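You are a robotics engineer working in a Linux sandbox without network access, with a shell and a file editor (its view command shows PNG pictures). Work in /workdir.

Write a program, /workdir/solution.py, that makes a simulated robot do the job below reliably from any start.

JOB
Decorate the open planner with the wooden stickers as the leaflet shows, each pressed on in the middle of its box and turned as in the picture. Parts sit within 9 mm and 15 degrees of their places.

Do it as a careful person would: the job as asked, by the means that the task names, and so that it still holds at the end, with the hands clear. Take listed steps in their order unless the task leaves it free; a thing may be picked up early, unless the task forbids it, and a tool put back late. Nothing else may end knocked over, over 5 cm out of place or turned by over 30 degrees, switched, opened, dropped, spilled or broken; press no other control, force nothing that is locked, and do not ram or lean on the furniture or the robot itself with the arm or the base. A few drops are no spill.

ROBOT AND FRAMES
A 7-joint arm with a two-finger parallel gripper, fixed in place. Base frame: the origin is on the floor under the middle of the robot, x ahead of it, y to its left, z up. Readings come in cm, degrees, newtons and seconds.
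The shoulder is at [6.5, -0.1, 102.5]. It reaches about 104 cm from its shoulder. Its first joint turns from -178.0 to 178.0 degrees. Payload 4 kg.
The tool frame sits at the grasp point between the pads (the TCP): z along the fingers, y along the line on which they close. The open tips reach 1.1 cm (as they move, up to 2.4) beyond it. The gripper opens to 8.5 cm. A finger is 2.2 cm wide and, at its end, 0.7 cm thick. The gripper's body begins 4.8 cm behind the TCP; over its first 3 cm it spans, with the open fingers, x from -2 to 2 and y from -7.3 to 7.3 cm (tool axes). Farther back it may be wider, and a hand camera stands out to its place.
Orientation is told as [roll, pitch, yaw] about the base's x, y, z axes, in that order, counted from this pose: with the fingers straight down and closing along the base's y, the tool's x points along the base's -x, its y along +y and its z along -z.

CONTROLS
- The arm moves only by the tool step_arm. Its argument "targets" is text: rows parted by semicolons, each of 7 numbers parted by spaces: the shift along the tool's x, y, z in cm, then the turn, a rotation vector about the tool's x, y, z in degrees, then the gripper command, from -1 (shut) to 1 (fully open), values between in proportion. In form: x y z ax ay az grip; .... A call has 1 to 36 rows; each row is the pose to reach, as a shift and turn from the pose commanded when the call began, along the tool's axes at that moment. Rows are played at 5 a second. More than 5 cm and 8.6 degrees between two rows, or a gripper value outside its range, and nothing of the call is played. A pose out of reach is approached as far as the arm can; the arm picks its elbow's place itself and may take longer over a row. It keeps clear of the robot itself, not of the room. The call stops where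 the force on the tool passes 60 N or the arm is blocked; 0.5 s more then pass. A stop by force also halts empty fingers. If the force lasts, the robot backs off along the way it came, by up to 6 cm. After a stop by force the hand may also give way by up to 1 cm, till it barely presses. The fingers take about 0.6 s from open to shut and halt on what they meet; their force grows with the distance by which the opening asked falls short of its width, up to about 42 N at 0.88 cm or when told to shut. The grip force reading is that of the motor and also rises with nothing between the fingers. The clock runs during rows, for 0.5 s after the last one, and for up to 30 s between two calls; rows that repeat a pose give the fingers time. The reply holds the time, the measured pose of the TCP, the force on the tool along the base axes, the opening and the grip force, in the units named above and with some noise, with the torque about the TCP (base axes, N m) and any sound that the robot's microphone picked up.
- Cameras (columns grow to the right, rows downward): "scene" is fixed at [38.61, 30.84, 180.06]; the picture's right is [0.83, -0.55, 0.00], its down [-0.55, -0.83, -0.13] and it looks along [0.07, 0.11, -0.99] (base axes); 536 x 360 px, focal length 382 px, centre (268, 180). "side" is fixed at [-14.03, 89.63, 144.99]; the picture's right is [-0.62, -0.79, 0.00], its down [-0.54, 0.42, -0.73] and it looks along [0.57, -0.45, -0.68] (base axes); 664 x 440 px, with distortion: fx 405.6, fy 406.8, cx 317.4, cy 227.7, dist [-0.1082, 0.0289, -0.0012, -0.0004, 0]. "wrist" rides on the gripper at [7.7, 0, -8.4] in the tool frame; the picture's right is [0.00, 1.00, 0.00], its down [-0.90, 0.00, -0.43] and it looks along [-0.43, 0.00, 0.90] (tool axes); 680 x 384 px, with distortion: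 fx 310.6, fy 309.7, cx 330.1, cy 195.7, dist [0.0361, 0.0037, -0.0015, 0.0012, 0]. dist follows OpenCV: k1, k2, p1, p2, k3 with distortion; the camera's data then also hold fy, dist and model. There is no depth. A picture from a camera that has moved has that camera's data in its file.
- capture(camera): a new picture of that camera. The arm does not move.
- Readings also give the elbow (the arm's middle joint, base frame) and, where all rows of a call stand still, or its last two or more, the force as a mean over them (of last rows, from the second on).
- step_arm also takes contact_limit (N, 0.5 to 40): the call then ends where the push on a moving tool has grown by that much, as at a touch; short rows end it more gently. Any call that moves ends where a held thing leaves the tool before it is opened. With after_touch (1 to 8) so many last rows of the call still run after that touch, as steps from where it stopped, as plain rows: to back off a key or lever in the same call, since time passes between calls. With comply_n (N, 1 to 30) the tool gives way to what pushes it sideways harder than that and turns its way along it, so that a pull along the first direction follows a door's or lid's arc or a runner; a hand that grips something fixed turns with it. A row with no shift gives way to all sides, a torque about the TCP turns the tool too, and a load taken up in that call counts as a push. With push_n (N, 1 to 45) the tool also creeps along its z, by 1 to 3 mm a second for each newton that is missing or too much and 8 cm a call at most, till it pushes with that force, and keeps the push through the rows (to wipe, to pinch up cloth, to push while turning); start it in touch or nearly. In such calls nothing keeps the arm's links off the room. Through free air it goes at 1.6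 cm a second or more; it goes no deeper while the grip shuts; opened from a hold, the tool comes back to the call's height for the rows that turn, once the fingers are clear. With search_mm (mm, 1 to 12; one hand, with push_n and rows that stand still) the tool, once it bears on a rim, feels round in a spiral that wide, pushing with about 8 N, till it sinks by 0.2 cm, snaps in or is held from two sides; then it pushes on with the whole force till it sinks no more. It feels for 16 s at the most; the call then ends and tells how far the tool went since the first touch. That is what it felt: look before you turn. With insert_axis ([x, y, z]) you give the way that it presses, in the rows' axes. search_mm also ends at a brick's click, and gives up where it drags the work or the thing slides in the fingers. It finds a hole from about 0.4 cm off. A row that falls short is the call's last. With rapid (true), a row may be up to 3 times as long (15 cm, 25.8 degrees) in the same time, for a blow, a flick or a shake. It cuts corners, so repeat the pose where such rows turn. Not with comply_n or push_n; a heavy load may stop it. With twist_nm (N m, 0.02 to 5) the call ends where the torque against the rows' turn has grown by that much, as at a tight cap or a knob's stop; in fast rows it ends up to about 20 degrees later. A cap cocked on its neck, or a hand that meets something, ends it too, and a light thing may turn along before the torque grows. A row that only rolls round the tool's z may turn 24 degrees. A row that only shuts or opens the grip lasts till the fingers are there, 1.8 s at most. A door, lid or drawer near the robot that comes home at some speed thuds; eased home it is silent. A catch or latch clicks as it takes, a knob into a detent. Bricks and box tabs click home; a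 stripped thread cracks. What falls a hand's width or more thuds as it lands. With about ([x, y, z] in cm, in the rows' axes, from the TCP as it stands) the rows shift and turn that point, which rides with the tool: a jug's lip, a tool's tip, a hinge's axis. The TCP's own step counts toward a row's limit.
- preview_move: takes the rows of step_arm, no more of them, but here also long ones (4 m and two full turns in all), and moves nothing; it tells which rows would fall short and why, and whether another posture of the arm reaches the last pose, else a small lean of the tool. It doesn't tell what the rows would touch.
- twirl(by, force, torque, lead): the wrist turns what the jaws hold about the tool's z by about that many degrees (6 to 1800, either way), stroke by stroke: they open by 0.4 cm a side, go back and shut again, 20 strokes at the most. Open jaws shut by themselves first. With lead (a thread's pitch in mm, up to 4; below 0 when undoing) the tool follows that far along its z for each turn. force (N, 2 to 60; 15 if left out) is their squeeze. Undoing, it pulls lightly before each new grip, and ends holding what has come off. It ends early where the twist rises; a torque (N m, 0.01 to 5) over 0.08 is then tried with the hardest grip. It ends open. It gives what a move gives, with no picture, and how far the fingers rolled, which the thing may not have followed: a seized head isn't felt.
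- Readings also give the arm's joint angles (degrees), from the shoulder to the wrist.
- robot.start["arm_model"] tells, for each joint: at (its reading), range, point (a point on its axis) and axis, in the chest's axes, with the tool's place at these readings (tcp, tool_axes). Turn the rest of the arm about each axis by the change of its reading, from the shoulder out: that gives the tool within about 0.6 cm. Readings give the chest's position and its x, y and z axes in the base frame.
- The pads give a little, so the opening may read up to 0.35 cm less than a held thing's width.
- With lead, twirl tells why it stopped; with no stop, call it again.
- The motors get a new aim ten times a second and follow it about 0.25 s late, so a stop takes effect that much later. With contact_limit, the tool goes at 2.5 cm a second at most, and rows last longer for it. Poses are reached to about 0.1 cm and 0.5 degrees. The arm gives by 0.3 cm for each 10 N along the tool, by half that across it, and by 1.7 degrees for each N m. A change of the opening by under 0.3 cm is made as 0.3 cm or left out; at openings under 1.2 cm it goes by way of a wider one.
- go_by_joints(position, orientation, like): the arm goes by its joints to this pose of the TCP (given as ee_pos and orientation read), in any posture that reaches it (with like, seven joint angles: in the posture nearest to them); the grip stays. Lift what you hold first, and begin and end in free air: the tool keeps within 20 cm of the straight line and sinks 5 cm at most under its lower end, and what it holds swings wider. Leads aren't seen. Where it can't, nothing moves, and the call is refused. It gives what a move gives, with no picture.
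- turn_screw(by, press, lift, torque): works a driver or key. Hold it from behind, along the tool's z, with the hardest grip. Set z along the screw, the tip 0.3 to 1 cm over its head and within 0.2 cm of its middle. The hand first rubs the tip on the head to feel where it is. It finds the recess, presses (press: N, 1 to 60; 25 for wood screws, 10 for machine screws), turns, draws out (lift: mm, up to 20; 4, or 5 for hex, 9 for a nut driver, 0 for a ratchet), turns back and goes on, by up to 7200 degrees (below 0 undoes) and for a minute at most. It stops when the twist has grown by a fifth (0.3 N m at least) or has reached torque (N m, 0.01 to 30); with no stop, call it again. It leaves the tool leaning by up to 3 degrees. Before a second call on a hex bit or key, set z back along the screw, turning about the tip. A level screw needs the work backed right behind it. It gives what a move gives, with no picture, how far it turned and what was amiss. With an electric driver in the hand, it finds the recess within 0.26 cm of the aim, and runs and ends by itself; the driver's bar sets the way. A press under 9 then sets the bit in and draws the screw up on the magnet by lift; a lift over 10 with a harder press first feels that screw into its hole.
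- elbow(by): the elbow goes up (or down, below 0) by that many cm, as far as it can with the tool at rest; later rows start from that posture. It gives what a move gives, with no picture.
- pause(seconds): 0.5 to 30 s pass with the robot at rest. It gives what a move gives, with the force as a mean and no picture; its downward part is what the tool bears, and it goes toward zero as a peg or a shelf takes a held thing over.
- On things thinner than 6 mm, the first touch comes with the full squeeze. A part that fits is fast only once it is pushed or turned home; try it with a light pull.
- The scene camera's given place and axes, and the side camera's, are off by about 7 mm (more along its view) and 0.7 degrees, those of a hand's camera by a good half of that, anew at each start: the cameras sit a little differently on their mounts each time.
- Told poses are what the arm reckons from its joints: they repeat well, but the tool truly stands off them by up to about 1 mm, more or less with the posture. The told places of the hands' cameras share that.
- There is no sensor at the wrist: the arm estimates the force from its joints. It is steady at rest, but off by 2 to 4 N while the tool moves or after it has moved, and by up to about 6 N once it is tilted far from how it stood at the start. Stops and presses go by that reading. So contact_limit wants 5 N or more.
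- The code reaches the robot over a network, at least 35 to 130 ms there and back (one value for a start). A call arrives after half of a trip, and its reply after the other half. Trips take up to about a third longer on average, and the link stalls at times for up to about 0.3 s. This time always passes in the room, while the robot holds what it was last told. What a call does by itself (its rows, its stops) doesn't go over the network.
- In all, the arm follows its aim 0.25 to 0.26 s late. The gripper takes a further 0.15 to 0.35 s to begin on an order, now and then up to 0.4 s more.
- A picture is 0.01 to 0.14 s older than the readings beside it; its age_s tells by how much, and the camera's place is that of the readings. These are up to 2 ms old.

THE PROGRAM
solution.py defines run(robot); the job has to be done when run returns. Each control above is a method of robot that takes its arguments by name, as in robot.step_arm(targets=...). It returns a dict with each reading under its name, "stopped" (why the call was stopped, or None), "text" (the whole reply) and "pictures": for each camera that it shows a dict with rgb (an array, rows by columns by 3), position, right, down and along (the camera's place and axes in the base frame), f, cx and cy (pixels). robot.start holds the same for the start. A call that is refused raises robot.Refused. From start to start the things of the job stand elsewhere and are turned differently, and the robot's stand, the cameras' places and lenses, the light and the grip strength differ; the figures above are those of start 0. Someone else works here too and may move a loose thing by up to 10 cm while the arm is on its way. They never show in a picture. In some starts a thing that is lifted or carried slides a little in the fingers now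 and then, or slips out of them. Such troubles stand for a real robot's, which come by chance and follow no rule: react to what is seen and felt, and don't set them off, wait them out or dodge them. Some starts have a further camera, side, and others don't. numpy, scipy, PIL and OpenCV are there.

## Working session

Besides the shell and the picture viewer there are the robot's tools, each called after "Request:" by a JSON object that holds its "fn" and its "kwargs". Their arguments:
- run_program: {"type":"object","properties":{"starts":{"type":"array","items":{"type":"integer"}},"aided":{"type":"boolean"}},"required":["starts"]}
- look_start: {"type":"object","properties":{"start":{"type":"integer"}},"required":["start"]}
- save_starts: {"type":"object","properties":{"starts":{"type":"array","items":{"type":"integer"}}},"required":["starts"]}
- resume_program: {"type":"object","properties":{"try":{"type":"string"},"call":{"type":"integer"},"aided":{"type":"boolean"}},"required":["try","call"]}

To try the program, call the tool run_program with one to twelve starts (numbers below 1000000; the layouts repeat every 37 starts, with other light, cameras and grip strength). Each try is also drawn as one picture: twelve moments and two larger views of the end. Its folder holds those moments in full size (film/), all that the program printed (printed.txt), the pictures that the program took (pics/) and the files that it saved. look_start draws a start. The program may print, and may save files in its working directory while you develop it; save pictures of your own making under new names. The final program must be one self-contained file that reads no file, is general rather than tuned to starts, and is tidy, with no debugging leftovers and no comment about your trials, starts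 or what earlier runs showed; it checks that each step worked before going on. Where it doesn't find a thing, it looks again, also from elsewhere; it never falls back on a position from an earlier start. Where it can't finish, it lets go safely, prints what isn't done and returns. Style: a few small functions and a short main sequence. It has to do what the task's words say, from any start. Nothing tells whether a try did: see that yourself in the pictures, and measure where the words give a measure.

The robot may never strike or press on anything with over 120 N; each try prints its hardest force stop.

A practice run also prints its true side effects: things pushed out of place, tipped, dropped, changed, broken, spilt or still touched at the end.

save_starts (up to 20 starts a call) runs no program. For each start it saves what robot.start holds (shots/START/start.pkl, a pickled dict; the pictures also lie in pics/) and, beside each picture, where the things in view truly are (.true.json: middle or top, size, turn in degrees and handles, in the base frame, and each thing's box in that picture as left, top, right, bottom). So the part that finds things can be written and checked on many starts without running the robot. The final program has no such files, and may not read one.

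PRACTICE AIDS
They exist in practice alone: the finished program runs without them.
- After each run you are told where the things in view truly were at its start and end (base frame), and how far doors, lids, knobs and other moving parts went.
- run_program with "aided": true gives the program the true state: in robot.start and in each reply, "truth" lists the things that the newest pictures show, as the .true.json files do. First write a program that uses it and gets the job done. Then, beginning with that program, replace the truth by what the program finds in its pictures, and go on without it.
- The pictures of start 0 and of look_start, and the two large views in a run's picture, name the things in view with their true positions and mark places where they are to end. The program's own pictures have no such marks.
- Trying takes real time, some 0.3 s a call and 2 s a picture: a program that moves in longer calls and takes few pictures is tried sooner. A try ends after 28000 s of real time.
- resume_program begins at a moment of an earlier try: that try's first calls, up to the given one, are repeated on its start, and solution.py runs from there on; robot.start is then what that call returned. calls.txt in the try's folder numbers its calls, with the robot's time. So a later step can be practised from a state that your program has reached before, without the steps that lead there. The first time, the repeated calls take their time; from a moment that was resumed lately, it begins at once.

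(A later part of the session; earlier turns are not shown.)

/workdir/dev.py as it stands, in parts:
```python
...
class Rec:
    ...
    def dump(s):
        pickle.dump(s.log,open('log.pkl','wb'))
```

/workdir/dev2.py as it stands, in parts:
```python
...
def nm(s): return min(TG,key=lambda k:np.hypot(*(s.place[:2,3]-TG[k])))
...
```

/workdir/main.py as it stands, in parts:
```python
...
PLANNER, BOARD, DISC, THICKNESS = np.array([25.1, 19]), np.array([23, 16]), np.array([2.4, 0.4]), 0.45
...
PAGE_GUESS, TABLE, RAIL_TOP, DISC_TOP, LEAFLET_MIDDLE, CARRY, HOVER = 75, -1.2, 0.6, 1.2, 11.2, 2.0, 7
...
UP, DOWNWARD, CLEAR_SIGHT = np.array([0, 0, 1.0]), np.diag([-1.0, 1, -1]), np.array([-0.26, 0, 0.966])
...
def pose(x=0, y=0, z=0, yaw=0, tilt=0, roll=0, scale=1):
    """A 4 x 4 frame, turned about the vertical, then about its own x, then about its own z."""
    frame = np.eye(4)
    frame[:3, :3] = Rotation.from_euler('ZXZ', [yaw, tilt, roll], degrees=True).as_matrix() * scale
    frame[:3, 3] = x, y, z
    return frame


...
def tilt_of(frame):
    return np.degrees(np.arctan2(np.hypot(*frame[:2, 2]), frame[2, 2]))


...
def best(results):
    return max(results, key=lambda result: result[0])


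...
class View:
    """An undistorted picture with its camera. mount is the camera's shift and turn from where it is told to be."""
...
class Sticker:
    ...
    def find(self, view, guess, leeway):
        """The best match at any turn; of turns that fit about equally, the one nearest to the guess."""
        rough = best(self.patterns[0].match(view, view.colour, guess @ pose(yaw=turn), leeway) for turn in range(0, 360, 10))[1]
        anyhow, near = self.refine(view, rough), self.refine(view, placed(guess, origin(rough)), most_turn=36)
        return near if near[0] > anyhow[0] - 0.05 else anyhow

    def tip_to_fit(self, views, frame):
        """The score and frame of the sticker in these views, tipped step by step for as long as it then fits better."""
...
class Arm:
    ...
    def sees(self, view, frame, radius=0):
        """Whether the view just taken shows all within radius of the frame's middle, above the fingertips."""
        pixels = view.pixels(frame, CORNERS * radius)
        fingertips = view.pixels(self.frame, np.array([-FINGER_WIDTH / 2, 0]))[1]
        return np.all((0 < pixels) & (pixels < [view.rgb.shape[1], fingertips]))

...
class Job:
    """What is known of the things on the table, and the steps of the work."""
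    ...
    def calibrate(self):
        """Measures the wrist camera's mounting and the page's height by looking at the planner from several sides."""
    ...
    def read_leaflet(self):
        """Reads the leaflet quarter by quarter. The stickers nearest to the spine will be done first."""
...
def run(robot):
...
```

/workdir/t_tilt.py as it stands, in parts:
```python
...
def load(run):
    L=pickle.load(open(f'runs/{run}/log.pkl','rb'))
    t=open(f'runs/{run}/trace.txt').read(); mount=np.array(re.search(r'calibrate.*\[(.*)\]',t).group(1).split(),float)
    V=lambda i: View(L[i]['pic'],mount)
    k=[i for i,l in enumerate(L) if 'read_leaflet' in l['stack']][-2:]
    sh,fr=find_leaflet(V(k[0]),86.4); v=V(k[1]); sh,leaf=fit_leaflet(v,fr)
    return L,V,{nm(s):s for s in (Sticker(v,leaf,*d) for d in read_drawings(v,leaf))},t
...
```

View /workdir/runs/043_start2022/film.png

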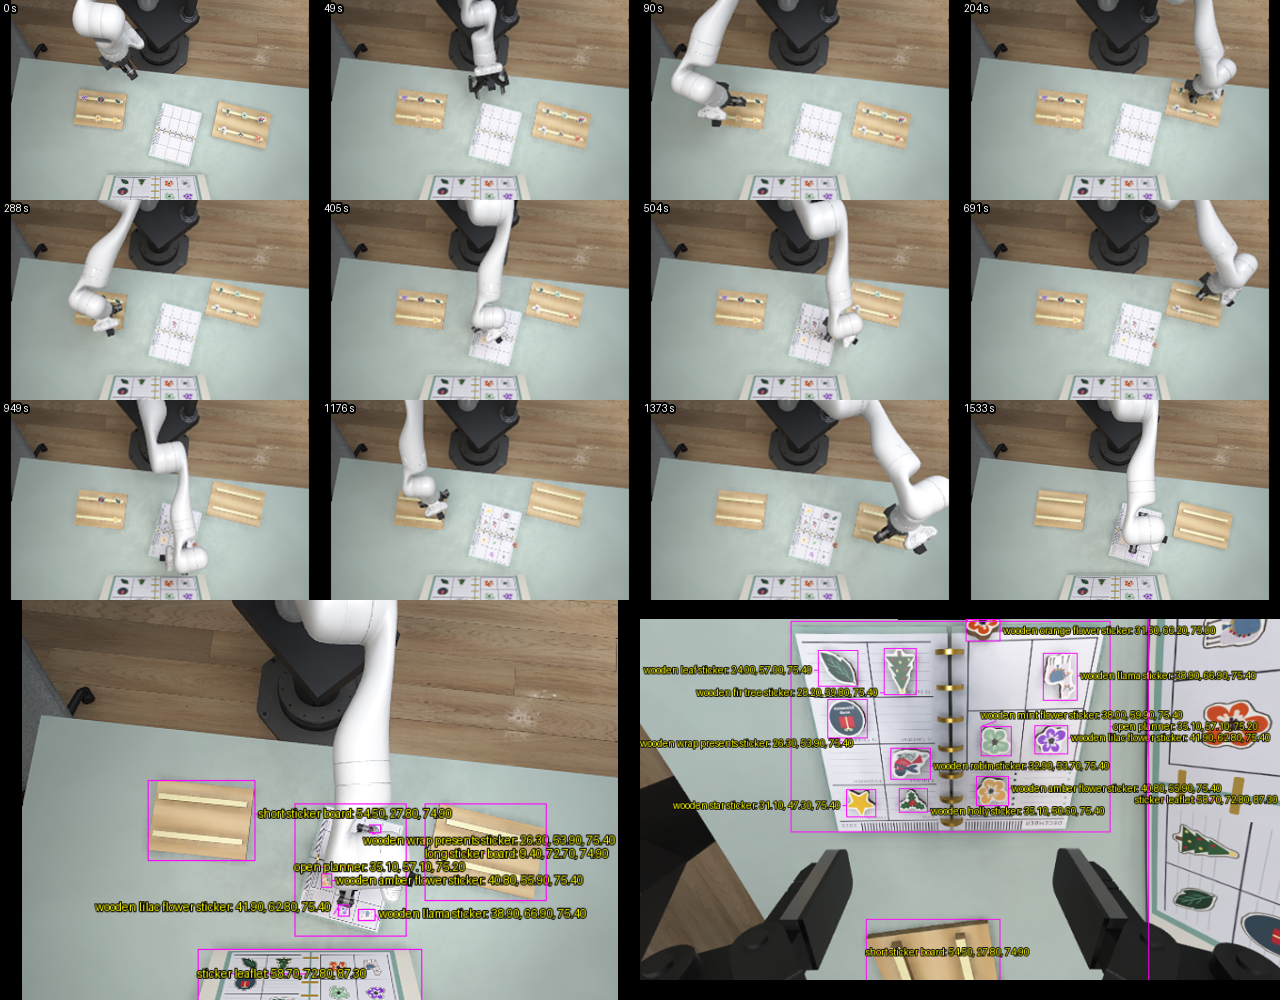

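```bash
cd /workdir && sed -i '/^sheet(/d' sheet.txt && (cat sheet.txt; echo "sheet('v_a.png',[(2022,286,330)],3,0.85)") | python - ; sed -n 284,300p runs/043_start2022/calls.txt
```

```text
284 596.9 s pause
285 596.9 s capture
286 597.8 s go_by_joints
287 598.8 s pause
288 598.9 s capture
289 602.1 s step_arm
290 605.6 s go_by_joints
291 606.7 s pause
292 606.8 s capture
293 608.3 s go_by_joints
294 609.3 s pause
295 609.4 s capture
296 613.4 s step_arm
297 616.6 s go_by_joints
298 617.6 s pause
299 617.7 s capture
300 619.5 s go_by_joints
```

View /workdir/v_a.png

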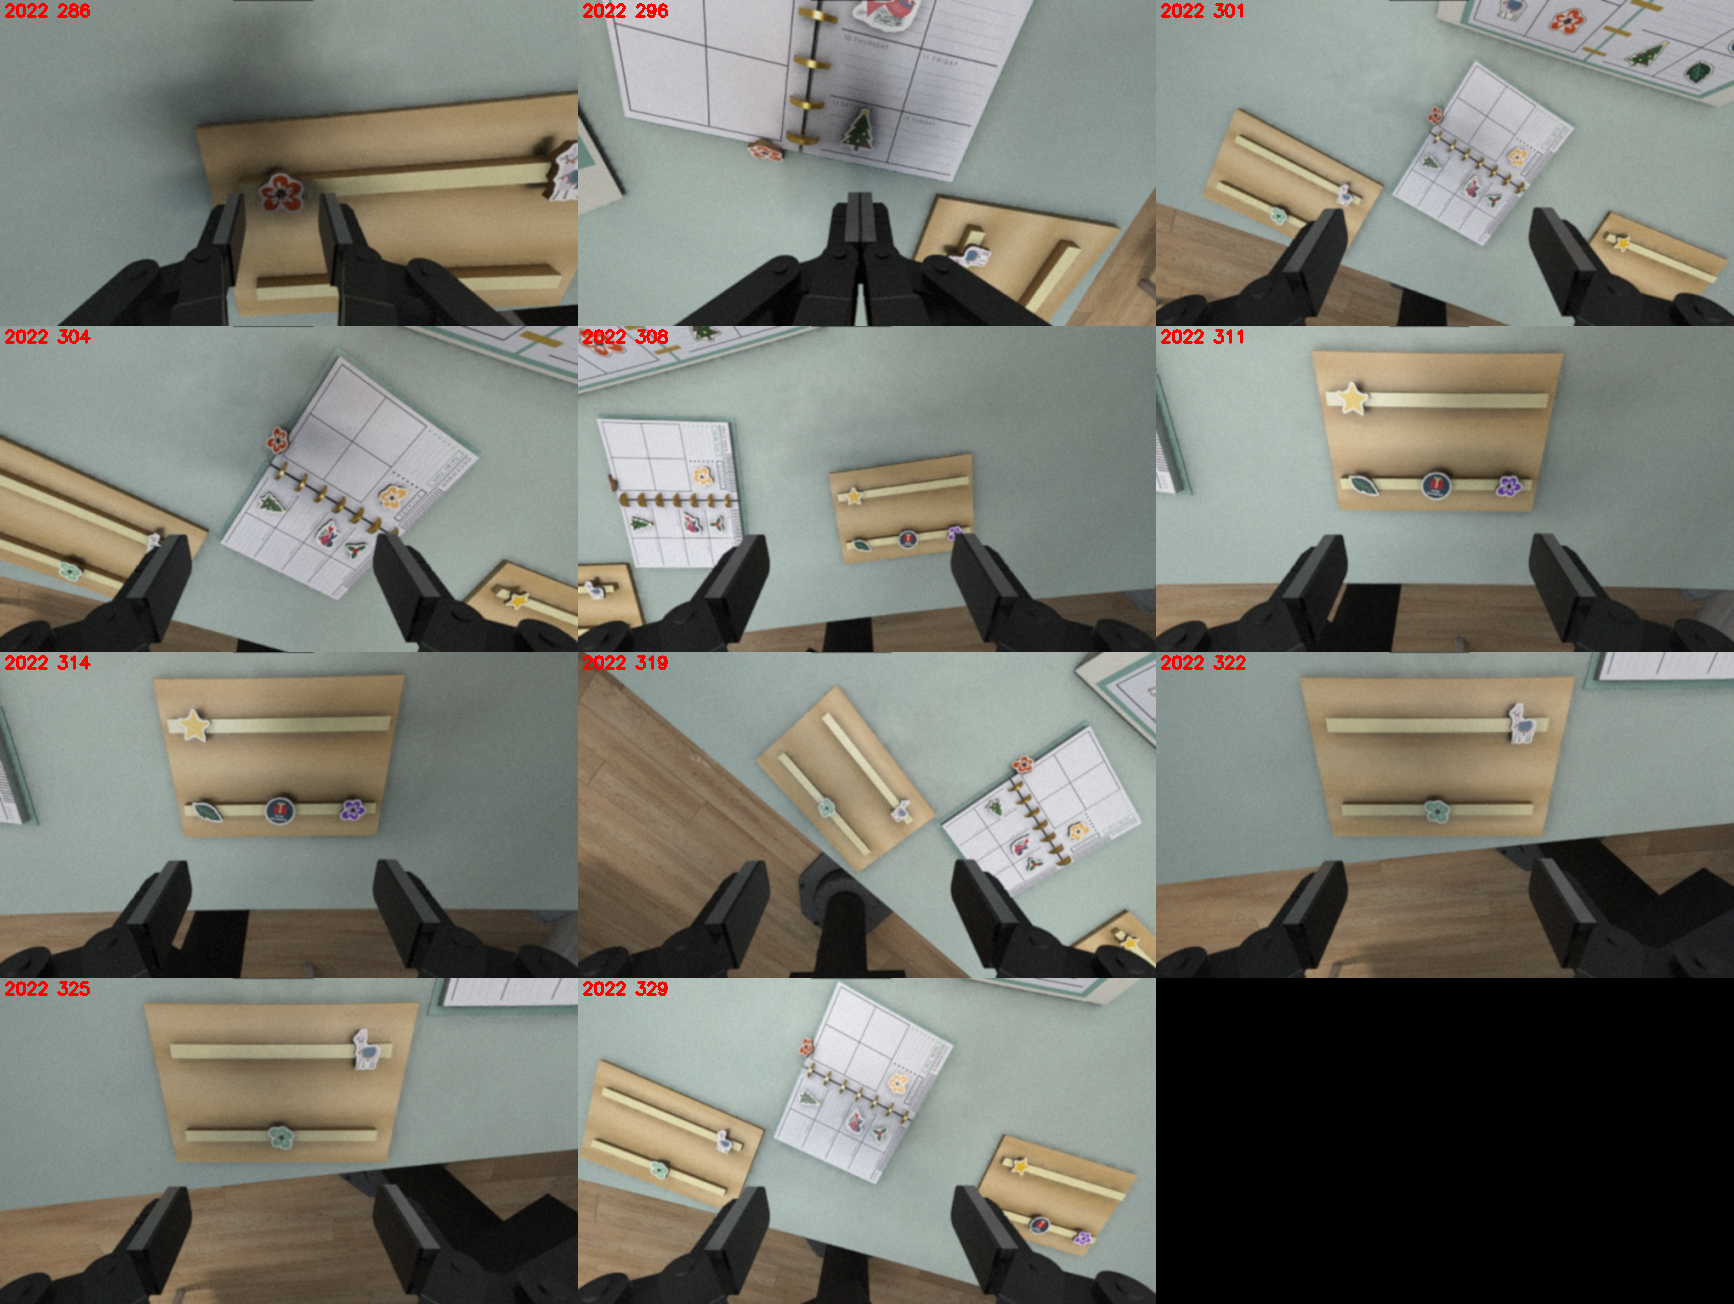

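```bash
cd /workdir && ls -t | head -60 | tr '\n' ' '; echo; cat dev.py; cat dev2.py; cat x_drop.py; cat ed.py; nproc
```

```text
v_a.png sheet.txt ends.txt runs v_survey.png v_cling.png v_slips.png seq.py.txt measure.py check.py main_v6.py solution.py main.py t_fol.py x_move.py dev2.py x_views.py main_v5.py t_leaf.py t_moved.py t_lat.py t_h.py main_v4.py v t_var.py t_mint.py t_route.py x_drop.py main_v3.py tv.sh ed.py t_star.py t_sym.py x_cling.py t_hold.py x_tilt.py main_v2.py t_tilt.py x_glue2.py x_glue.py x_base.py x_press.py cams.py t_pl.py main_v1.py t8.py t7.py t6.py see.py show.py collect.py dev.py arm.py t5.py t2.py t4.py t3.py t1.py bundle.py core0.py 


import pickle, time
class Rec:
    def __init__(s, robot):
        s.r=robot; s.start=robot.start; s.Refused=robot.Refused; s.log=[]; s.truth={}; s.tag=''; s.last=robot.start; s.note(robot.start)
    def note(s,rep):
        for t in (rep.get('truth') or []):
            s.truth[t['name']]=t
    def step_arm(s,**kw):
        s.last=r=s.r.step_arm(**kw); s.note(r); return r
    def go_by_joints(s,**kw):
        s.last=r=s.r.go_by_joints(**kw); s.note(r); return r
    def pause(s,**kw):
        s.last=r=s.r.pause(**kw); s.note(r); return r
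    def capture(s,camera):
        r=s.r.capture(camera=camera); s.note(r)
        import sys
        f=sys._getframe(1); names=[]
        while f and f.f_code.co_name!='run': names.append(f.f_code.co_name); f=f.f_back
        s.log.append(dict(tag=s.tag,stack=names,pic=r['pictures'][camera],truth=dict(s.truth),seen=[t['name'] for t in r.get('truth') or []],state={k:v for k,v in s.last.items() if k not in('pictures','text','truth')}))
        return r
    def dump(s):
        pickle.dump(s.log,open('log.pkl','wb'))


TG={'amber flower':(-3.88,4.35),'lilac flower':(-8.9,-0.5),'mint flower':(-4.0,-0.53),'llama':(-8.95,-5.6),'orange flower':(-4.0,-5.6),'holly':(3.93,5.2),'star':(8.95,5.55),'robin':(3.8,1.53),'wrap presents':(8.93,-2.55),'fir tree':(3.95,-6.28),'leaf':(8.97,-6.55)}
def nm(s): return min(TG,key=lambda k:np.hypot(*(s.place[:2,3]-TG[k])))
def fmt(x):
    if isinstance(x,Sticker): return nm(x)[:5]
    if isinstance(x,np.ndarray) and x.shape==(4,4): return f'<{x[0,3]:.1f} {x[1,3]:.1f} {x[2,3]:.2f} {yaw_of(x):.0f}>'+(f't{tilt_of(x):.0f}' if tilt_of(x)>1 else '')
    if isinstance(x,np.ndarray): return str(x.round(1).tolist())
    if isinstance(x,(list,tuple)): return '('+' '.join(fmt(i) for i in x[:11])+')'
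    if isinstance(x,(float,np.floating)): return f'{x:.2f}'
    if isinstance(x,View): return 'view'
    if isinstance(x,Board): return 'B'+fmt(x.frame)
    return str(x)
TR=[]
def trace(cls,name,rec):
    f=getattr(cls,name)
    def g(self,*a,**k):
        r=f(self,*a,**k); st=rec.last
        extra=''
        S=[x for x in a if isinstance(x,Sticker)]
        if S and name in('locate','lay','pick','press','sweep','stays'):
            T=rec.truth.get(f'wooden {nm(S[0])} sticker'); extra=' bel '+fmt(S[0].frame)
            if T: extra+=f" true {T['centre']} {T['yaw']} {T['tilt']}"
        if name=='calibrate': extra=fmt(self.planner)+str(self.arm.mount.round(2))
        if name=='inspect': extra=' '.join(f'{nm(s)[:4]}:{s.pressed}'+fmt(np.linalg.inv(self.planner@s.place)@s.frame) for s in self.stickers if s.frame is not None)
        if name=='follow_planner': extra=fmt(self.planner)
        if name=='play':
            if 'push_n' in k: a=(); name_='push'; extra=f" force {st['force']} at {self.tip.round(2)} {st['stopped']}"; TR.append(f"{st['t']:.0f} push"+extra); return r
            if not st['stopped'] or 'contact_limit' in k: return r
            a=(); extra=st['stopped']
        if name=='touch': extra=f" z {self.tip[2]:.2f}"
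        if name=='move':
            a=(np.atleast_2d(a[0])[-1],*a[1:])
            j=st['joint angles']
            if r and abs(j[2])<70: return r
            extra=f" at {fmt(self.tip)} j {j}"
        if name=='shift':
            if not k.get('dwell'): return r
            extra=f" force {st['force']} z {self.tip[2]:.2f}"
        TR.append(f"{st['t']:.0f} #{len(rec.log)} {name} {fmt(a)} -> {fmt(r)} o{st['opening']}{extra}")
        return r
    setattr(cls,name,g)
real_run=run
def run(robot):
    rec=Rec(robot); JOB=[]; oi=Job.__init__
    def init(self,r): oi(self,r); JOB.append(self)
    Job.__init__=init
    for n in ('calibrate','seek_planner','follow_planner','read_leaflet','survey','see_board','locate','plan_grasp','pick','lay','press','stays','plan_sweep','sweep','slide','draw_nearer','inspect'): trace(Job,n,rec)
    before(rec)
    for n in ('play','touch','move'): trace(Arm,n,rec)
    import builtins
    of=Sticker.find; SC=[]
    def recog(self,view,sticker,guess,leeway,f=Job.recognise):
        r=f(self,view,sticker,guess,leeway)
        if r is not None:
            T=rec.truth.get(f'wooden {nm(sticker)} sticker'); sc=sticker.refine(view,r)[0]
            if T and np.hypot(*(r[:2,3]-T['centre'][:2]))>2: TR.append(f'FALSE {nm(sticker)} {sc:.2f} #{len(rec.log)-1} {fmt(r)}')
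            elif sc<0.8: TR.append(f'WEAK {nm(sticker)} {sc:.2f} #{len(rec.log)-1} {fmt(r)}')
        return r
    Job.recognise=recog
    orf=Sticker.refine; LOW={'pick':[],'lay':[],'stays':[],'inspect':[]}
    def refine(self,*a,**k):
        import sys
        r=orf(self,*a,**k); c=sys._getframe(1).f_code.co_name
        if c in LOW: LOW[c].append(round(r[0],2))
        return r
    def find(self,*a,**k):
        import sys
        r=of(self,*a,**k); c=sys._getframe(1).f_code.co_name
        if c in LOW: LOW[c].append(round(r[0],2))
        return r
    Sticker.refine=refine; Sticker.find=find
    try:
        real_run(rec); after(JOB[0],rec)
    finally:
        rec.dump(); open('trace.txt','w').write('\n'.join(TR)+'\n')
        P=rec.truth.get('open planner')
        if P:
            F=pose(*P['centre'],P['yaw']); o=''
            for k,p in TG.items():
                T=rec.truth[f'wooden {k} sticker']; e=into(F,T['centre'])[:2]-p
                o+=f"{k[:4]} {np.hypot(*e):.1f}/{wrap(T['yaw']-P['yaw']):.0f} "
            print(o,{k:[float(x) for x in sorted(v)[:3]] for k,v in LOW.items()})
        print(rec.last['t'],sum('left the tool' in t for t in TR),'slips',{n[:5]:sum(f' {n} ' in t for t in TR) for n in ('pick','press','sweep','see_board','seek_planner','slide','play','move')},sum('FALSE' in t for t in TR),sum('WEAK' in t for t in TR))

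def after(job,rec): pass
def before(rec): pass

import sys
def before(rec):
    rng=np.random.default_rng(int(abs(rec.start['pictures']['scene']['position'][0])*1000)+SEED); done={}; op=Arm.play
    def play(self,rows,**k):
        f=sys._getframe(1); st=[]
        while f: st.append(f); f=f.f_back
        lay=[f for f in st if f.f_code.co_name=='carry']; mv=[f for f in st if f.f_code.co_name=='move']
        if lay and mv and self.holding and len(rows)>3:
            s=lay[0].f_locals['sticker']; left=len(mv[0].f_locals['ticks'])
            if done.get(s,0)<TIMES and rng.random()<len(rows)/left:
                done[s]=done.get(s,0)+1; n=int(rng.integers(0,len(rows)-1)); g=2*(self.state['opening']+0.7)/8.5-1
                rows=list(rows[:n+3]); rows+=rows[-1:]*3
                self.state=self.robot.step_arm(targets='; '.join(' '.join(f'{v:.3f}' for v in (*r,-1 if i<n else g)) for i,r in enumerate(rows)))
                self.state=self.robot.step_arm(targets=f'0 0 -2 0 0 0 {g}; 0 0 -2 0 0 0 {g}; 0 0 -2 0 0 0 -1; 0 0 -2 0 0 0 -1; 0 0 -2 0 0 0 -1')
                self.robot.capture(camera='wrist')
                T=rec.truth[f'wooden {nm(s)} sticker']; TR.append(f"DROP {nm(s)} {T['centre']} tilt {T['tilt']} o{self.state['opening']}"); DR.append(f"{nm(s)[:4]}:{T['centre'][2]}/{T['tilt']}")
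                return False
        return op(self,rows,**k)
    Arm.play=play
DR=[]; SEED=0; TIMES=2
def after(job,rec): print(*DR)
import re
class Ed:
    def __init__(s,f='main.py'): s.f=f; s.s=open(f).read()
    def rep(s,a,b,n=1):
        assert s.s.count(a)==n,(a,s.s.count(a)); s.s=s.s.replace(a,b)
    def method(s,name,new):
        m=re.search(r'^    def '+name+r'\(.*?(?=^    def |^    @|^\n\n|\Z)',s.s,re.S|re.M)
        s.s=s.s[:m.start()]+new.lstrip('\n')+('\n' if m.group(0).endswith('\n\n') and new.strip() else '')+s.s[m.end():]
    def save(s): open(s.f,'w').write(s.s)
2
```

```bash
cd /workdir && cat t_tilt.py; echo ------; cat t_fol.py; echo ------; cat show.py; echo -----; cat x_tilt.py; ls -la runs/*/log.pkl | awk '{print $5,$9}'; df -h . | tail -1; free -g
```

```text
import pickle,cv2,numpy as np,sys,time,re
from main import *
from scipy.optimize import minimize
exec(open('dev2.py').read().split('def fmt')[0])
def load(run):
    L=pickle.load(open(f'runs/{run}/log.pkl','rb'))
    t=open(f'runs/{run}/trace.txt').read(); mount=np.array(re.search(r'calibrate.*\[(.*)\]',t).group(1).split(),float)
    V=lambda i: View(L[i]['pic'],mount)
    k=[i for i,l in enumerate(L) if 'read_leaflet' in l['stack']][-2:]
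    sh,fr=find_leaflet(V(k[0]),86.4); v=V(k[1]); sh,leaf=fit_leaflet(v,fr)
    return L,V,{nm(s):s for s in (Sticker(v,leaf,*d) for d in read_drawings(v,leaf))},t
def slope(s,views,frame):
    def score(f): return sum(s.refine(view,f,0.3,3)[0] for view in views)
    return best((score(f),f) for f in [frame]+[frame@pose(yaw=a,tilt=t,roll=-a) for a in range(0,360,30) for t in (10,20,30,40)])
if __name__=='__main__':
  for run in sys.argv[1:]:
    L,V,S,t=load(run); o=[]; t0=time.time()
    for i,name,x,y,z,yaw in re.findall(r'#(\d+) locate \((.*?)\) -> view o\S+ bel <(\S+) (\S+) (\S+) (\S+)>',t)[:34]:
        i=int(i)-1; k=next(k for k in S if k[:5].strip()==name.strip()); s=S[k]; T=L[i]['truth'][f'wooden {k} sticker']
        f=pose(*map(float,(x,y,z,yaw))); vs=[V(i-1),V(i)]
        f0=sum(s.refine(v,f,0.3,3)[0] for v in vs); sc,g=slope(s,vs,f)
        o.append(f"{k[:4]}:{T['tilt']}>{np.degrees(np.arccos(g[2,2].clip(-1,1))):.0f}"+(f"@{np.degrees(np.arctan2(g[1,2],g[0,2])):.0f}({f0/2:.2f}+{(sc-f0)/2:.2f})" if g[2,2]<0.999 else ''))
    print(run,' '.join(o),round((time.time()-t0)/len(o),2))
------
from t_tilt import *
rng=np.random.default_rng(0); good=[]; bad=[]
for run in sys.argv[1:]:
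    L=pickle.load(open(f'runs/{run}/log.pkl','rb'))
    t=open(f'runs/{run}/trace.txt').read(); mount=np.array(re.search(r'calibrate.*\[(.*)\]',t).group(1).split(),float)
    for i in re.findall(r'#(\d+) follow_planner',t):
        l=L[int(i)-1]; v=View(l['pic'],mount); P=l['truth']['open planner']; F=pose(*P['centre'],P['yaw'])
        s,f=fit_planner(v,F,0.25); good.append((round(s,2),round(trace_lines(v,f,None,0.2,0.01)[0],2),round(distance(f,F),2),l['stack'][1],run[-4:],i))
        for _ in range(4):
            G=F@pose(yaw=rng.uniform(0,360)); G=placed(F@pose(yaw=rng.uniform(-15,15)),outof(G,[rng.uniform(2,10),0])); s,f=fit_planner(v,G,0.25)
            if distance(f,G)<0.8: bad.append(round(s,2))
print(len(good),[tuple(map(str,g)) for g in sorted(good)[:8]],max(g[2] for g in good)); print(len(bad),np.sort(bad)[-10:])
------
import pickle,sys,cv2,numpy as np
from mont import montage
L=pickle.load(open(f'runs/{sys.argv[1]}/log.pkl','rb'))
idx=[int(a) for a in sys.argv[4:]] or range(len(L)); sc=float(sys.argv[3])
ims=[]
for i in idx:
    im=cv2.resize(L[i]['pic']['rgb'][...,::-1],None,fx=sc,fy=sc,interpolation=cv2.INTER_AREA).copy()
    cv2.putText(im,f"{i} {L[i]['tag']} {'/'.join(L[i]['stack'][1:4])}",(4,14),0,0.45,(0,0,255),1); ims.append(im)
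cv2.imwrite('v/a.png',montage(ims,int(sys.argv[2])))
-----

def rels(rec):
    P=rec.truth['open planner']; return P,{k:rec.truth[f'wooden {k} sticker'] for k in TG}
def tilt_test(job,rec):
    arm=job.arm; P0,S0=rels(rec); F=pose(*P0['centre'][:2],75.2,P0['yaw'])
    print(' '.join(f"{k[:4]} {np.hypot(*(into(F,S0[k]['centre'])[:2]-p)):.1f}/{wrap(S0[k]['yaw']-P0['yaw']):.0f}" for k,p in TG.items()))
    turn=wrap(arm.turn_for(F),180); p=origin(F)
    arm.set_opening(1.3); arm.move(p+4*UP,turn); arm.move(p+0.15*UP,turn); arm.set_opening(0); print('disc',arm.state['opening'])
    arm.shift(16*UP,0.6); arm.look()
    def dists():
        P,S=rels(rec); return {k:np.linalg.norm(np.subtract(S[k]['centre'],P['centre'])) for k in S},{k:S[k] for k in S},P
    d0,_,P=dists(); print('lifted',P['centre'],P['tilt'],arm.state['force'])
    for ang in (30,20):
        arm.play([[0,0,0,-ang*k/8,0,0] for k in range(1,9)]+[[0,0,0,-ang,0,0]]*6); arm.look()
        d,S,P=dists(); print('tilt',P['tilt'],'left:',[k for k in d if abs(d[k]-d0[k])>0.35 or abs(S[k]['tilt']-P['tilt'])>8])
def after(job,rec): tilt_test(job,rec)
15722650 runs/004_start30/log.pkl
22013491 runs/005_start30/log.pkl
1367611 runs/006_start18/log.pkl
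33605624 runs/006_start30/log.pkl
33605906 runs/007_start1/log.pkl
1367331 runs/007_start18/log.pkl
1367331 runs/007_start2/log.pkl
1367332 runs/007_start3/log.pkl
33605618 runs/007_start30/log.pkl
1367331 runs/007_start36/log.pkl
5 runs/008_start1/log.pkl
7074923 runs/009_start1/log.pkl
5 runs/010_start1/log.pkl
5 runs/010_start26/log.pkl
5 runs/011_start1/log.pkl
5 runs/011_start26/log.pkl
10228379 runs/012_start1/log.pkl
10228448 runs/012_start24/log.pkl
108584479 runs/013_start24/log.pkl
58225915 runs/014_start26/log.pkl
57437295 runs/015_start0/log.pkl
57438022 runs/015_start10/log.pkl
57437853 runs/015_start36/log.pkl
3933462 runs/015_start5/log.pkl
62157159 runs/018_start30/log.pkl
109360173 runs/019_start2/log.pkl
60583848 runs/022_start30/log.pkl
108568105 runs/022_start36/log.pkl
65303729 runs/023_start3/log.pkl
106212953 runs/023_start30/log.pkl
12589233 runs/024_start18/log.pkl
117229765 runs/028_start1/log.pkl
129828745 runs/028_start5/log.pkl
210847575 runs/031_start16/log.pkl
247037299 runs/031_start17/log.pkl
68451896 runs/032_start1/log.pkl
69238104 runs/032_start16/log.pkl
72387496 runs/032_start5/log.pkl
239965724 runs/033_start16/log.pkl
190402681 runs/033_start17/log.pkl
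351698010 runs/033_start35/log.pkl
11013708 runs/034_start16/log.pkl
11014740 runs/034_start35/log.pkl
70024067 runs/035_start1003/log.pkl
69237001 runs/035_start1005/log.pkl
69235994 runs/035_start1006/log.pkl
73956624 runs/035_start1007/log.pkl
73957304 runs/035_start1008/log.pkl
70809762 runs/035_start1010/log.pkl
18094360 runs/036_start1003/log.pkl
18094836 runs/036_start17/log.pkl
18094946 runs/036_start5/log.pkl
10228909 runs/037_start1003/log.pkl
10228508 runs/037_start24/log.pkl
10229058 runs/037_start35/log.pkl
10229057 runs/037_start5/log.pkl
257276146 runs/038_start1003/log.pkl
107001458 runs/038_start35/log.pkl
110143370 runs/039_start1003/log.pkl
110143940 runs/039_start1011/log.pkl
/dev/vda        252G  8.0G   74G  10% /
               total        used        free      shared  buff/cache   available
Mem:               3           0           3           0           0           3
Swap:              0           0           0
```

```bash
cd /workdir && grep -H "DROP" runs/*/trace.txt | awk '{for(i=1;i<=NF;i++) if($i=="tilt" && $(i+1)+0>20) print}' ; grep -c DROP runs/*/trace.txt | grep -v ':0'; grep -H "Not done" runs/*/printed.txt
```

```text
runs/031_start16/trace.txt:DROP fir tree [11.3, 60.2, 75.0] tilt 180 o0.0
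runs/031_start16/trace.txt:DROP orange flower [21.1, 60.6, 75.5] tilt 27 o0.0
runs/031_start16/trace.txt:DROP lilac flower [37.4, 46.8, 75.9] tilt 24 o0.0
runs/031_start16/trace.txt:DROP star [51.8, 39.7, 74.8] tilt 27 o0.0
runs/031_start17/trace.txt:DROP wrap presents [39.9, 40.2, 75.0] tilt 31 o0.0
runs/031_start17/trace.txt:DROP mint flower [11.5, 61.9, 75.0] tilt 180 o0.0
runs/033_start16/trace.txt:DROP orange flower [24.3, 52.8, 74.9] tilt 33 o0.0
runs/033_start16/trace.txt:DROP llama [21.9, 55.2, 74.2] tilt 180 o0.0
runs/033_start16/trace.txt:DROP leaf [44.8, 38.1, 74.8] tilt 49 o0.0
runs/033_start35/trace.txt:DROP llama [20.4, 48.3, 74.8] tilt 28 o0.0
runs/031_start16/trace.txt:9
runs/031_start17/trace.txt:9
runs/033_start16/trace.txt:20
runs/033_start17/trace.txt:21
runs/033_start35/trace.txt:19
runs/019_start2/printed.txt:Not done: the sticker for the box at (-4, 4) cm on the planner is not pressed on in its place.
runs/022_start36/printed.txt:Not done: the sticker for the box at (9, -3) cm on the planner is not pressed on in its place.
runs/023_start30/printed.txt:Not done: the sticker for the box at (-9, -1) cm on the planner is not pressed on in its place.
runs/028_start5/printed.txt:Not done: the sticker for the box at (9, -7) cm on the planner is not pressed on in its place.
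runs/031_start16/printed.txt:Not done: the sticker for the box at (4, -6) cm on the planner is not pressed on in its place.
runs/031_start16/printed.txt:Not done: the sticker for the box at (-9, -6) cm on the planner is not pressed on in its place.
runs/031_start16/printed.txt:Not done: the sticker for the box at (-9, -0) cm on the planner is not pressed on in its place.
runs/031_start16/printed.txt:Not done: the sticker for the box at (9, 6) cm on the planner is not pressed on in its place.
runs/031_start17/printed.txt:Not done: the sticker for the box at (-9, -6) cm on the planner is not pressed on in its place.
runs/031_start17/printed.txt:Not done: the sticker for the box at (-9, -0) cm on the planner is not pressed on in its place.
runs/031_start17/printed.txt:Not done: the sticker for the box at (-4, -0) cm on the planner is not pressed on in its place.
runs/031_start17/printed.txt:Not done: the sticker for the box at (4, 5) cm on the planner is not pressed on in its place.
runs/033_start16/printed.txt:Not done: the sticker for the box at (-9, -6) cm on the planner is not pressed on in its place.
runs/033_start16/printed.txt:Not done: the sticker for the box at (9, -7) cm on the planner is not pressed on in its place.
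runs/033_start35/printed.txt:Not done: the sticker for the box at (-4, -6) cm on the planner is not pressed on in its place.
runs/033_start35/printed.txt:Not done: the sticker for the box at (-9, -1) cm on the planner is not pressed on in its place.
runs/033_start35/printed.txt:Not done: the sticker for the box at (-9, -6) cm on the planner is not pressed on in its place.
runs/033_start35/printed.txt:Not done: the sticker for the box at (9, 6) cm on the planner is not pressed on in its place.
runs/038_start1003/printed.txt:Not done: the sticker for the box at (4, 5) cm on the planner is not pressed on in its place.
runs/038_start1003/printed.txt:Not done: the sticker for the box at (-4, -1) cm on the planner is not pressed on in its place.
runs/043_start2022/printed.txt:Not done: the sticker for the box at (-4, -6) cm on the planner is not pressed on in its place.
```

```bash
cd /workdir && cat > off.py <<'EOF'
import pickle,json,glob,os,cv2,numpy as np,time,sys
import main
from main import *
exec(open('dev2.py').read().split('def fmt')[0])
def pic(f):
    j=json.load(open(f[:-4]+'.json')); j['rgb']=cv2.imread(f)[...,::-1].copy(); return j
def state_of(j):
    r,dn,al=[np.array(j[k]) for k in('right','down','along')]
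    tx=-0.903*dn-0.430*al; tz=-0.430*dn+0.903*al; tx/=np.linalg.norm(tx); tz/=np.linalg.norm(tz)
    A=np.column_stack([tx,r,tz])
    return dict(ee_pos=np.array(j['position'])-7.7*tx+8.4*tz,orientation=Rotation.from_matrix(A@DOWNWARD).as_euler('xyz',degrees=True),stopped=None,opening=8.5,force=[0,0,0])
class Fake:
    Refused=RuntimeError
    def __init__(s,d,start):
        s.files={int(os.path.basename(f).split('_')[0]):f for f in sorted(glob.glob(d+'/pics/*_wrist.png'))}
        s.order=sorted(s.files)[1:]; s.i=0
        s.start=pickle.load(open(f'shots/{start%37}/start.pkl','rb'))
        for c in('scene','wrist'): s.start['pictures'][c]=pic(d+f'/pics/000_{c}.png')
        s.start.update(state_of(s.start['pictures']['wrist']))
    def any(s,**k): return state_of(json.load(open(s.files[s.order[s.i]][:-4]+'.json')))
    step_arm=go_by_joints=pause=any
    def capture(s,camera):
        s.i+=1; return dict(pictures=dict(wrist=pic(s.files[s.order[s.i-1]])))
def offline(run):
    d='runs/'+run; start=int(run.split('start')[1]); c=f'v/{run}.pkl'
    r=Fake(d,start); job=Job(r); job.arm.move=lambda *a,**k:True
    if os.path.exists(c): job.planner,job.arm.mount,r.i=pickle.load(open(c,'rb'))
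    else:
        job.calibrate(); pickle.dump((job.planner,job.arm.mount,r.i),open(c,'wb'))
    job.read_leaflet()
    def V(n):
        p=pic(r.files[n]); job.arm.state=state_of(p); return View(p,job.arm.mount)
    return job,r,V,{nm(s):s for s in job.stickers}
EOF
cat > t_lean.py <<'EOF'
from off import *
job,r,V,S=offline('043_start2022'); s=S['orange flower']; T=np.array([31.5,66.2,75.15])
print(job.planner[:3,3],job.arm.mount,len(S))
for n in r.order:
    if n<296: continue
    v=V(n)
    if not job.arm.sees(v,pose(*T),1): continue
    t=time.time()
    flat=best(s.find(v,pose(*T[:2]+1,job.planner[2,3]+h+THICKNESS),16 if np.linalg.norm(v.eye-T)>23 else 4) for h in (RAIL_TOP,TABLE/2))
    tip=s.tip_to_fit([v],flat[1])
    full=best((*s.find(v,pose(*T,way,tilt,-way),1),way,tilt) for way in range(0,360,30) for tilt in (25,40,55))
    print(n,'d %.0f'%np.linalg.norm(v.eye-T),'flat %.2f off %.1f'%(flat[0],np.hypot(*(flat[1][:2,3]-T[:2]))),'tip %.2f t%.0f'%(tip[0],tilt_of(tip[1])),'full %.2f'%full[0],full[2:],full[1][:3,3].round(1),'%.1fs'%(time.time()-t),flush=True)
EOF
timeout 560 python t_lean.py
```

```text
[35.10681909 57.00857279 75.22551249] [-0.01602515 -0.12535422  0.21316673  0.52351767  0.07092168 -0.29874321] 11
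296 d 21 flat 0.46 off 1.0 tip 0.56 t43 full 0.67 (210, 40) [31.4 66.3 75. ] 11.6s
301 d 40 flat 0.81 off 13.6 tip 0.82 t0 full 0.82 (210, 40) [31.5 66.2 75.1] 12.0s
304 d 27 flat 0.81 off 13.5 tip 0.83 t0 full 0.93 (210, 40) [31.5 66.2 75.1] 11.9s
308 d 55 flat 0.80 off 14.3 tip 0.81 t0 full 0.34 (120, 40) [31.3 67.  75. ] 12.4s
319 d 47 flat 0.77 off 13.3 tip 0.78 t0 full 0.92 (210, 40) [31.5 66.2 75.1] 12.3s
329 d 41 flat 0.80 off 13.7 tip 0.81 t0 full 0.78 (210, 40) [31.5 66.2 75.1] 12.3s
332 d 27 flat 0.79 off 13.7 tip 0.82 t9 full 0.84 (210, 40) [31.5 66.2 75.1] 12.6s
348 d 57 flat 0.59 off 1.6 tip 0.59 t0 full 0.90 (210, 40) [31.5 66.2 75.1] 12.2s
366 d 43 flat 0.88 off 0.0 tip 0.91 t9 full 0.90 (210, 40) [31.5 66.2 75.2] 12.4s
651 d 18 flat 0.32 off 3.1 tip 0.33 t9 full 0.44 (210, 55) [31.4 65.4 76. ] 11.8s
661 d 23 flat 0.41 off 1.1 tip 0.56 t34 full 0.72 (210, 40) [31.4 66.4 74.9] 12.2s
673 d 22 flat 0.43 off 1.1 tip 0.56 t34 full 0.73 (210, 40) [31.4 66.4 74.9] 12.6s
678 d 47 flat 0.77 off 13.3 tip 0.78 t0 full 0.93 (210, 40) [31.4 66.3 75. ] 12.9s
694 d 45 flat 0.77 off 13.7 tip 0.78 t0 full 0.76 (210, 40) [31.5 66.4 75. ] 13.5s
701 d 55 flat 0.79 off 14.2 tip 0.80 t0 full 0.39 (210, 55) [32.2 65.7 76.3] 13.6s
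711 d 47 flat 0.78 off 0.2 tip 0.94 t43 full 0.93 (210, 40) [31.5 66.3 75.1] 14.3s
722 d 41 flat 0.80 off 13.7 tip 0.82 t0 full 0.83 (210, 40) [31.4 66.4 75. ] 13.0s
725 d 27 flat 0.80 off 13.7 tip 0.83 t9 full 0.92 (210, 40) [31.4 66.3 75. ] 12.9s
740 d 57 flat 0.58 off 1.8 tip 0.59 t0 full 0.93 (210, 40) [31.5 66.3 75.1] 12.5s
761 d 43 flat 0.90 off 0.1 tip 0.93 t9 full 0.92 (210, 40) [31.5 66.3 75.1] 13.2s
778 d 45 flat 0.78 off 13.7 tip 0.80 t0 full 0.77 (210, 40) [31.4 66.4 75. ] 13.0s
785 d 55 flat 0.80 off 14.2 tip 0.81 t0 full 0.42 (210, 40) [31.6 66.3 75.1] 13.2s
795 d 47 flat 0.78 off 0.1 tip 0.94 t43 full 0.93 (210, 40) [31.4 66.3 75.1] 13.9s
805 d 41 flat 0.81 off 13.7 tip 0.82 t0 full 0.83 (210, 40) [31.4 66.3 75. ] 13.5s
808 d 27 flat 0.80 off 13.7 tip 0.83 t9 full 0.92 (210, 40) [31.4 66.3 75. ] 13.7s
824 d 57 flat 0.59 off 1.8 tip 0.60 t9 full 0.92 (210, 40) [31.5 66.3 75.1] 13.9s
844 d 44 flat 0.90 off 0.1 tip 0.92 t9 full 0.91 (210, 40) [31.5 66.3 75.1] 13.5s
861 d 45 flat 0.76 off 13.7 tip 0.77 t0 full 0.79 (210, 40) [31.4 66.4 75. ] 13.1s
```

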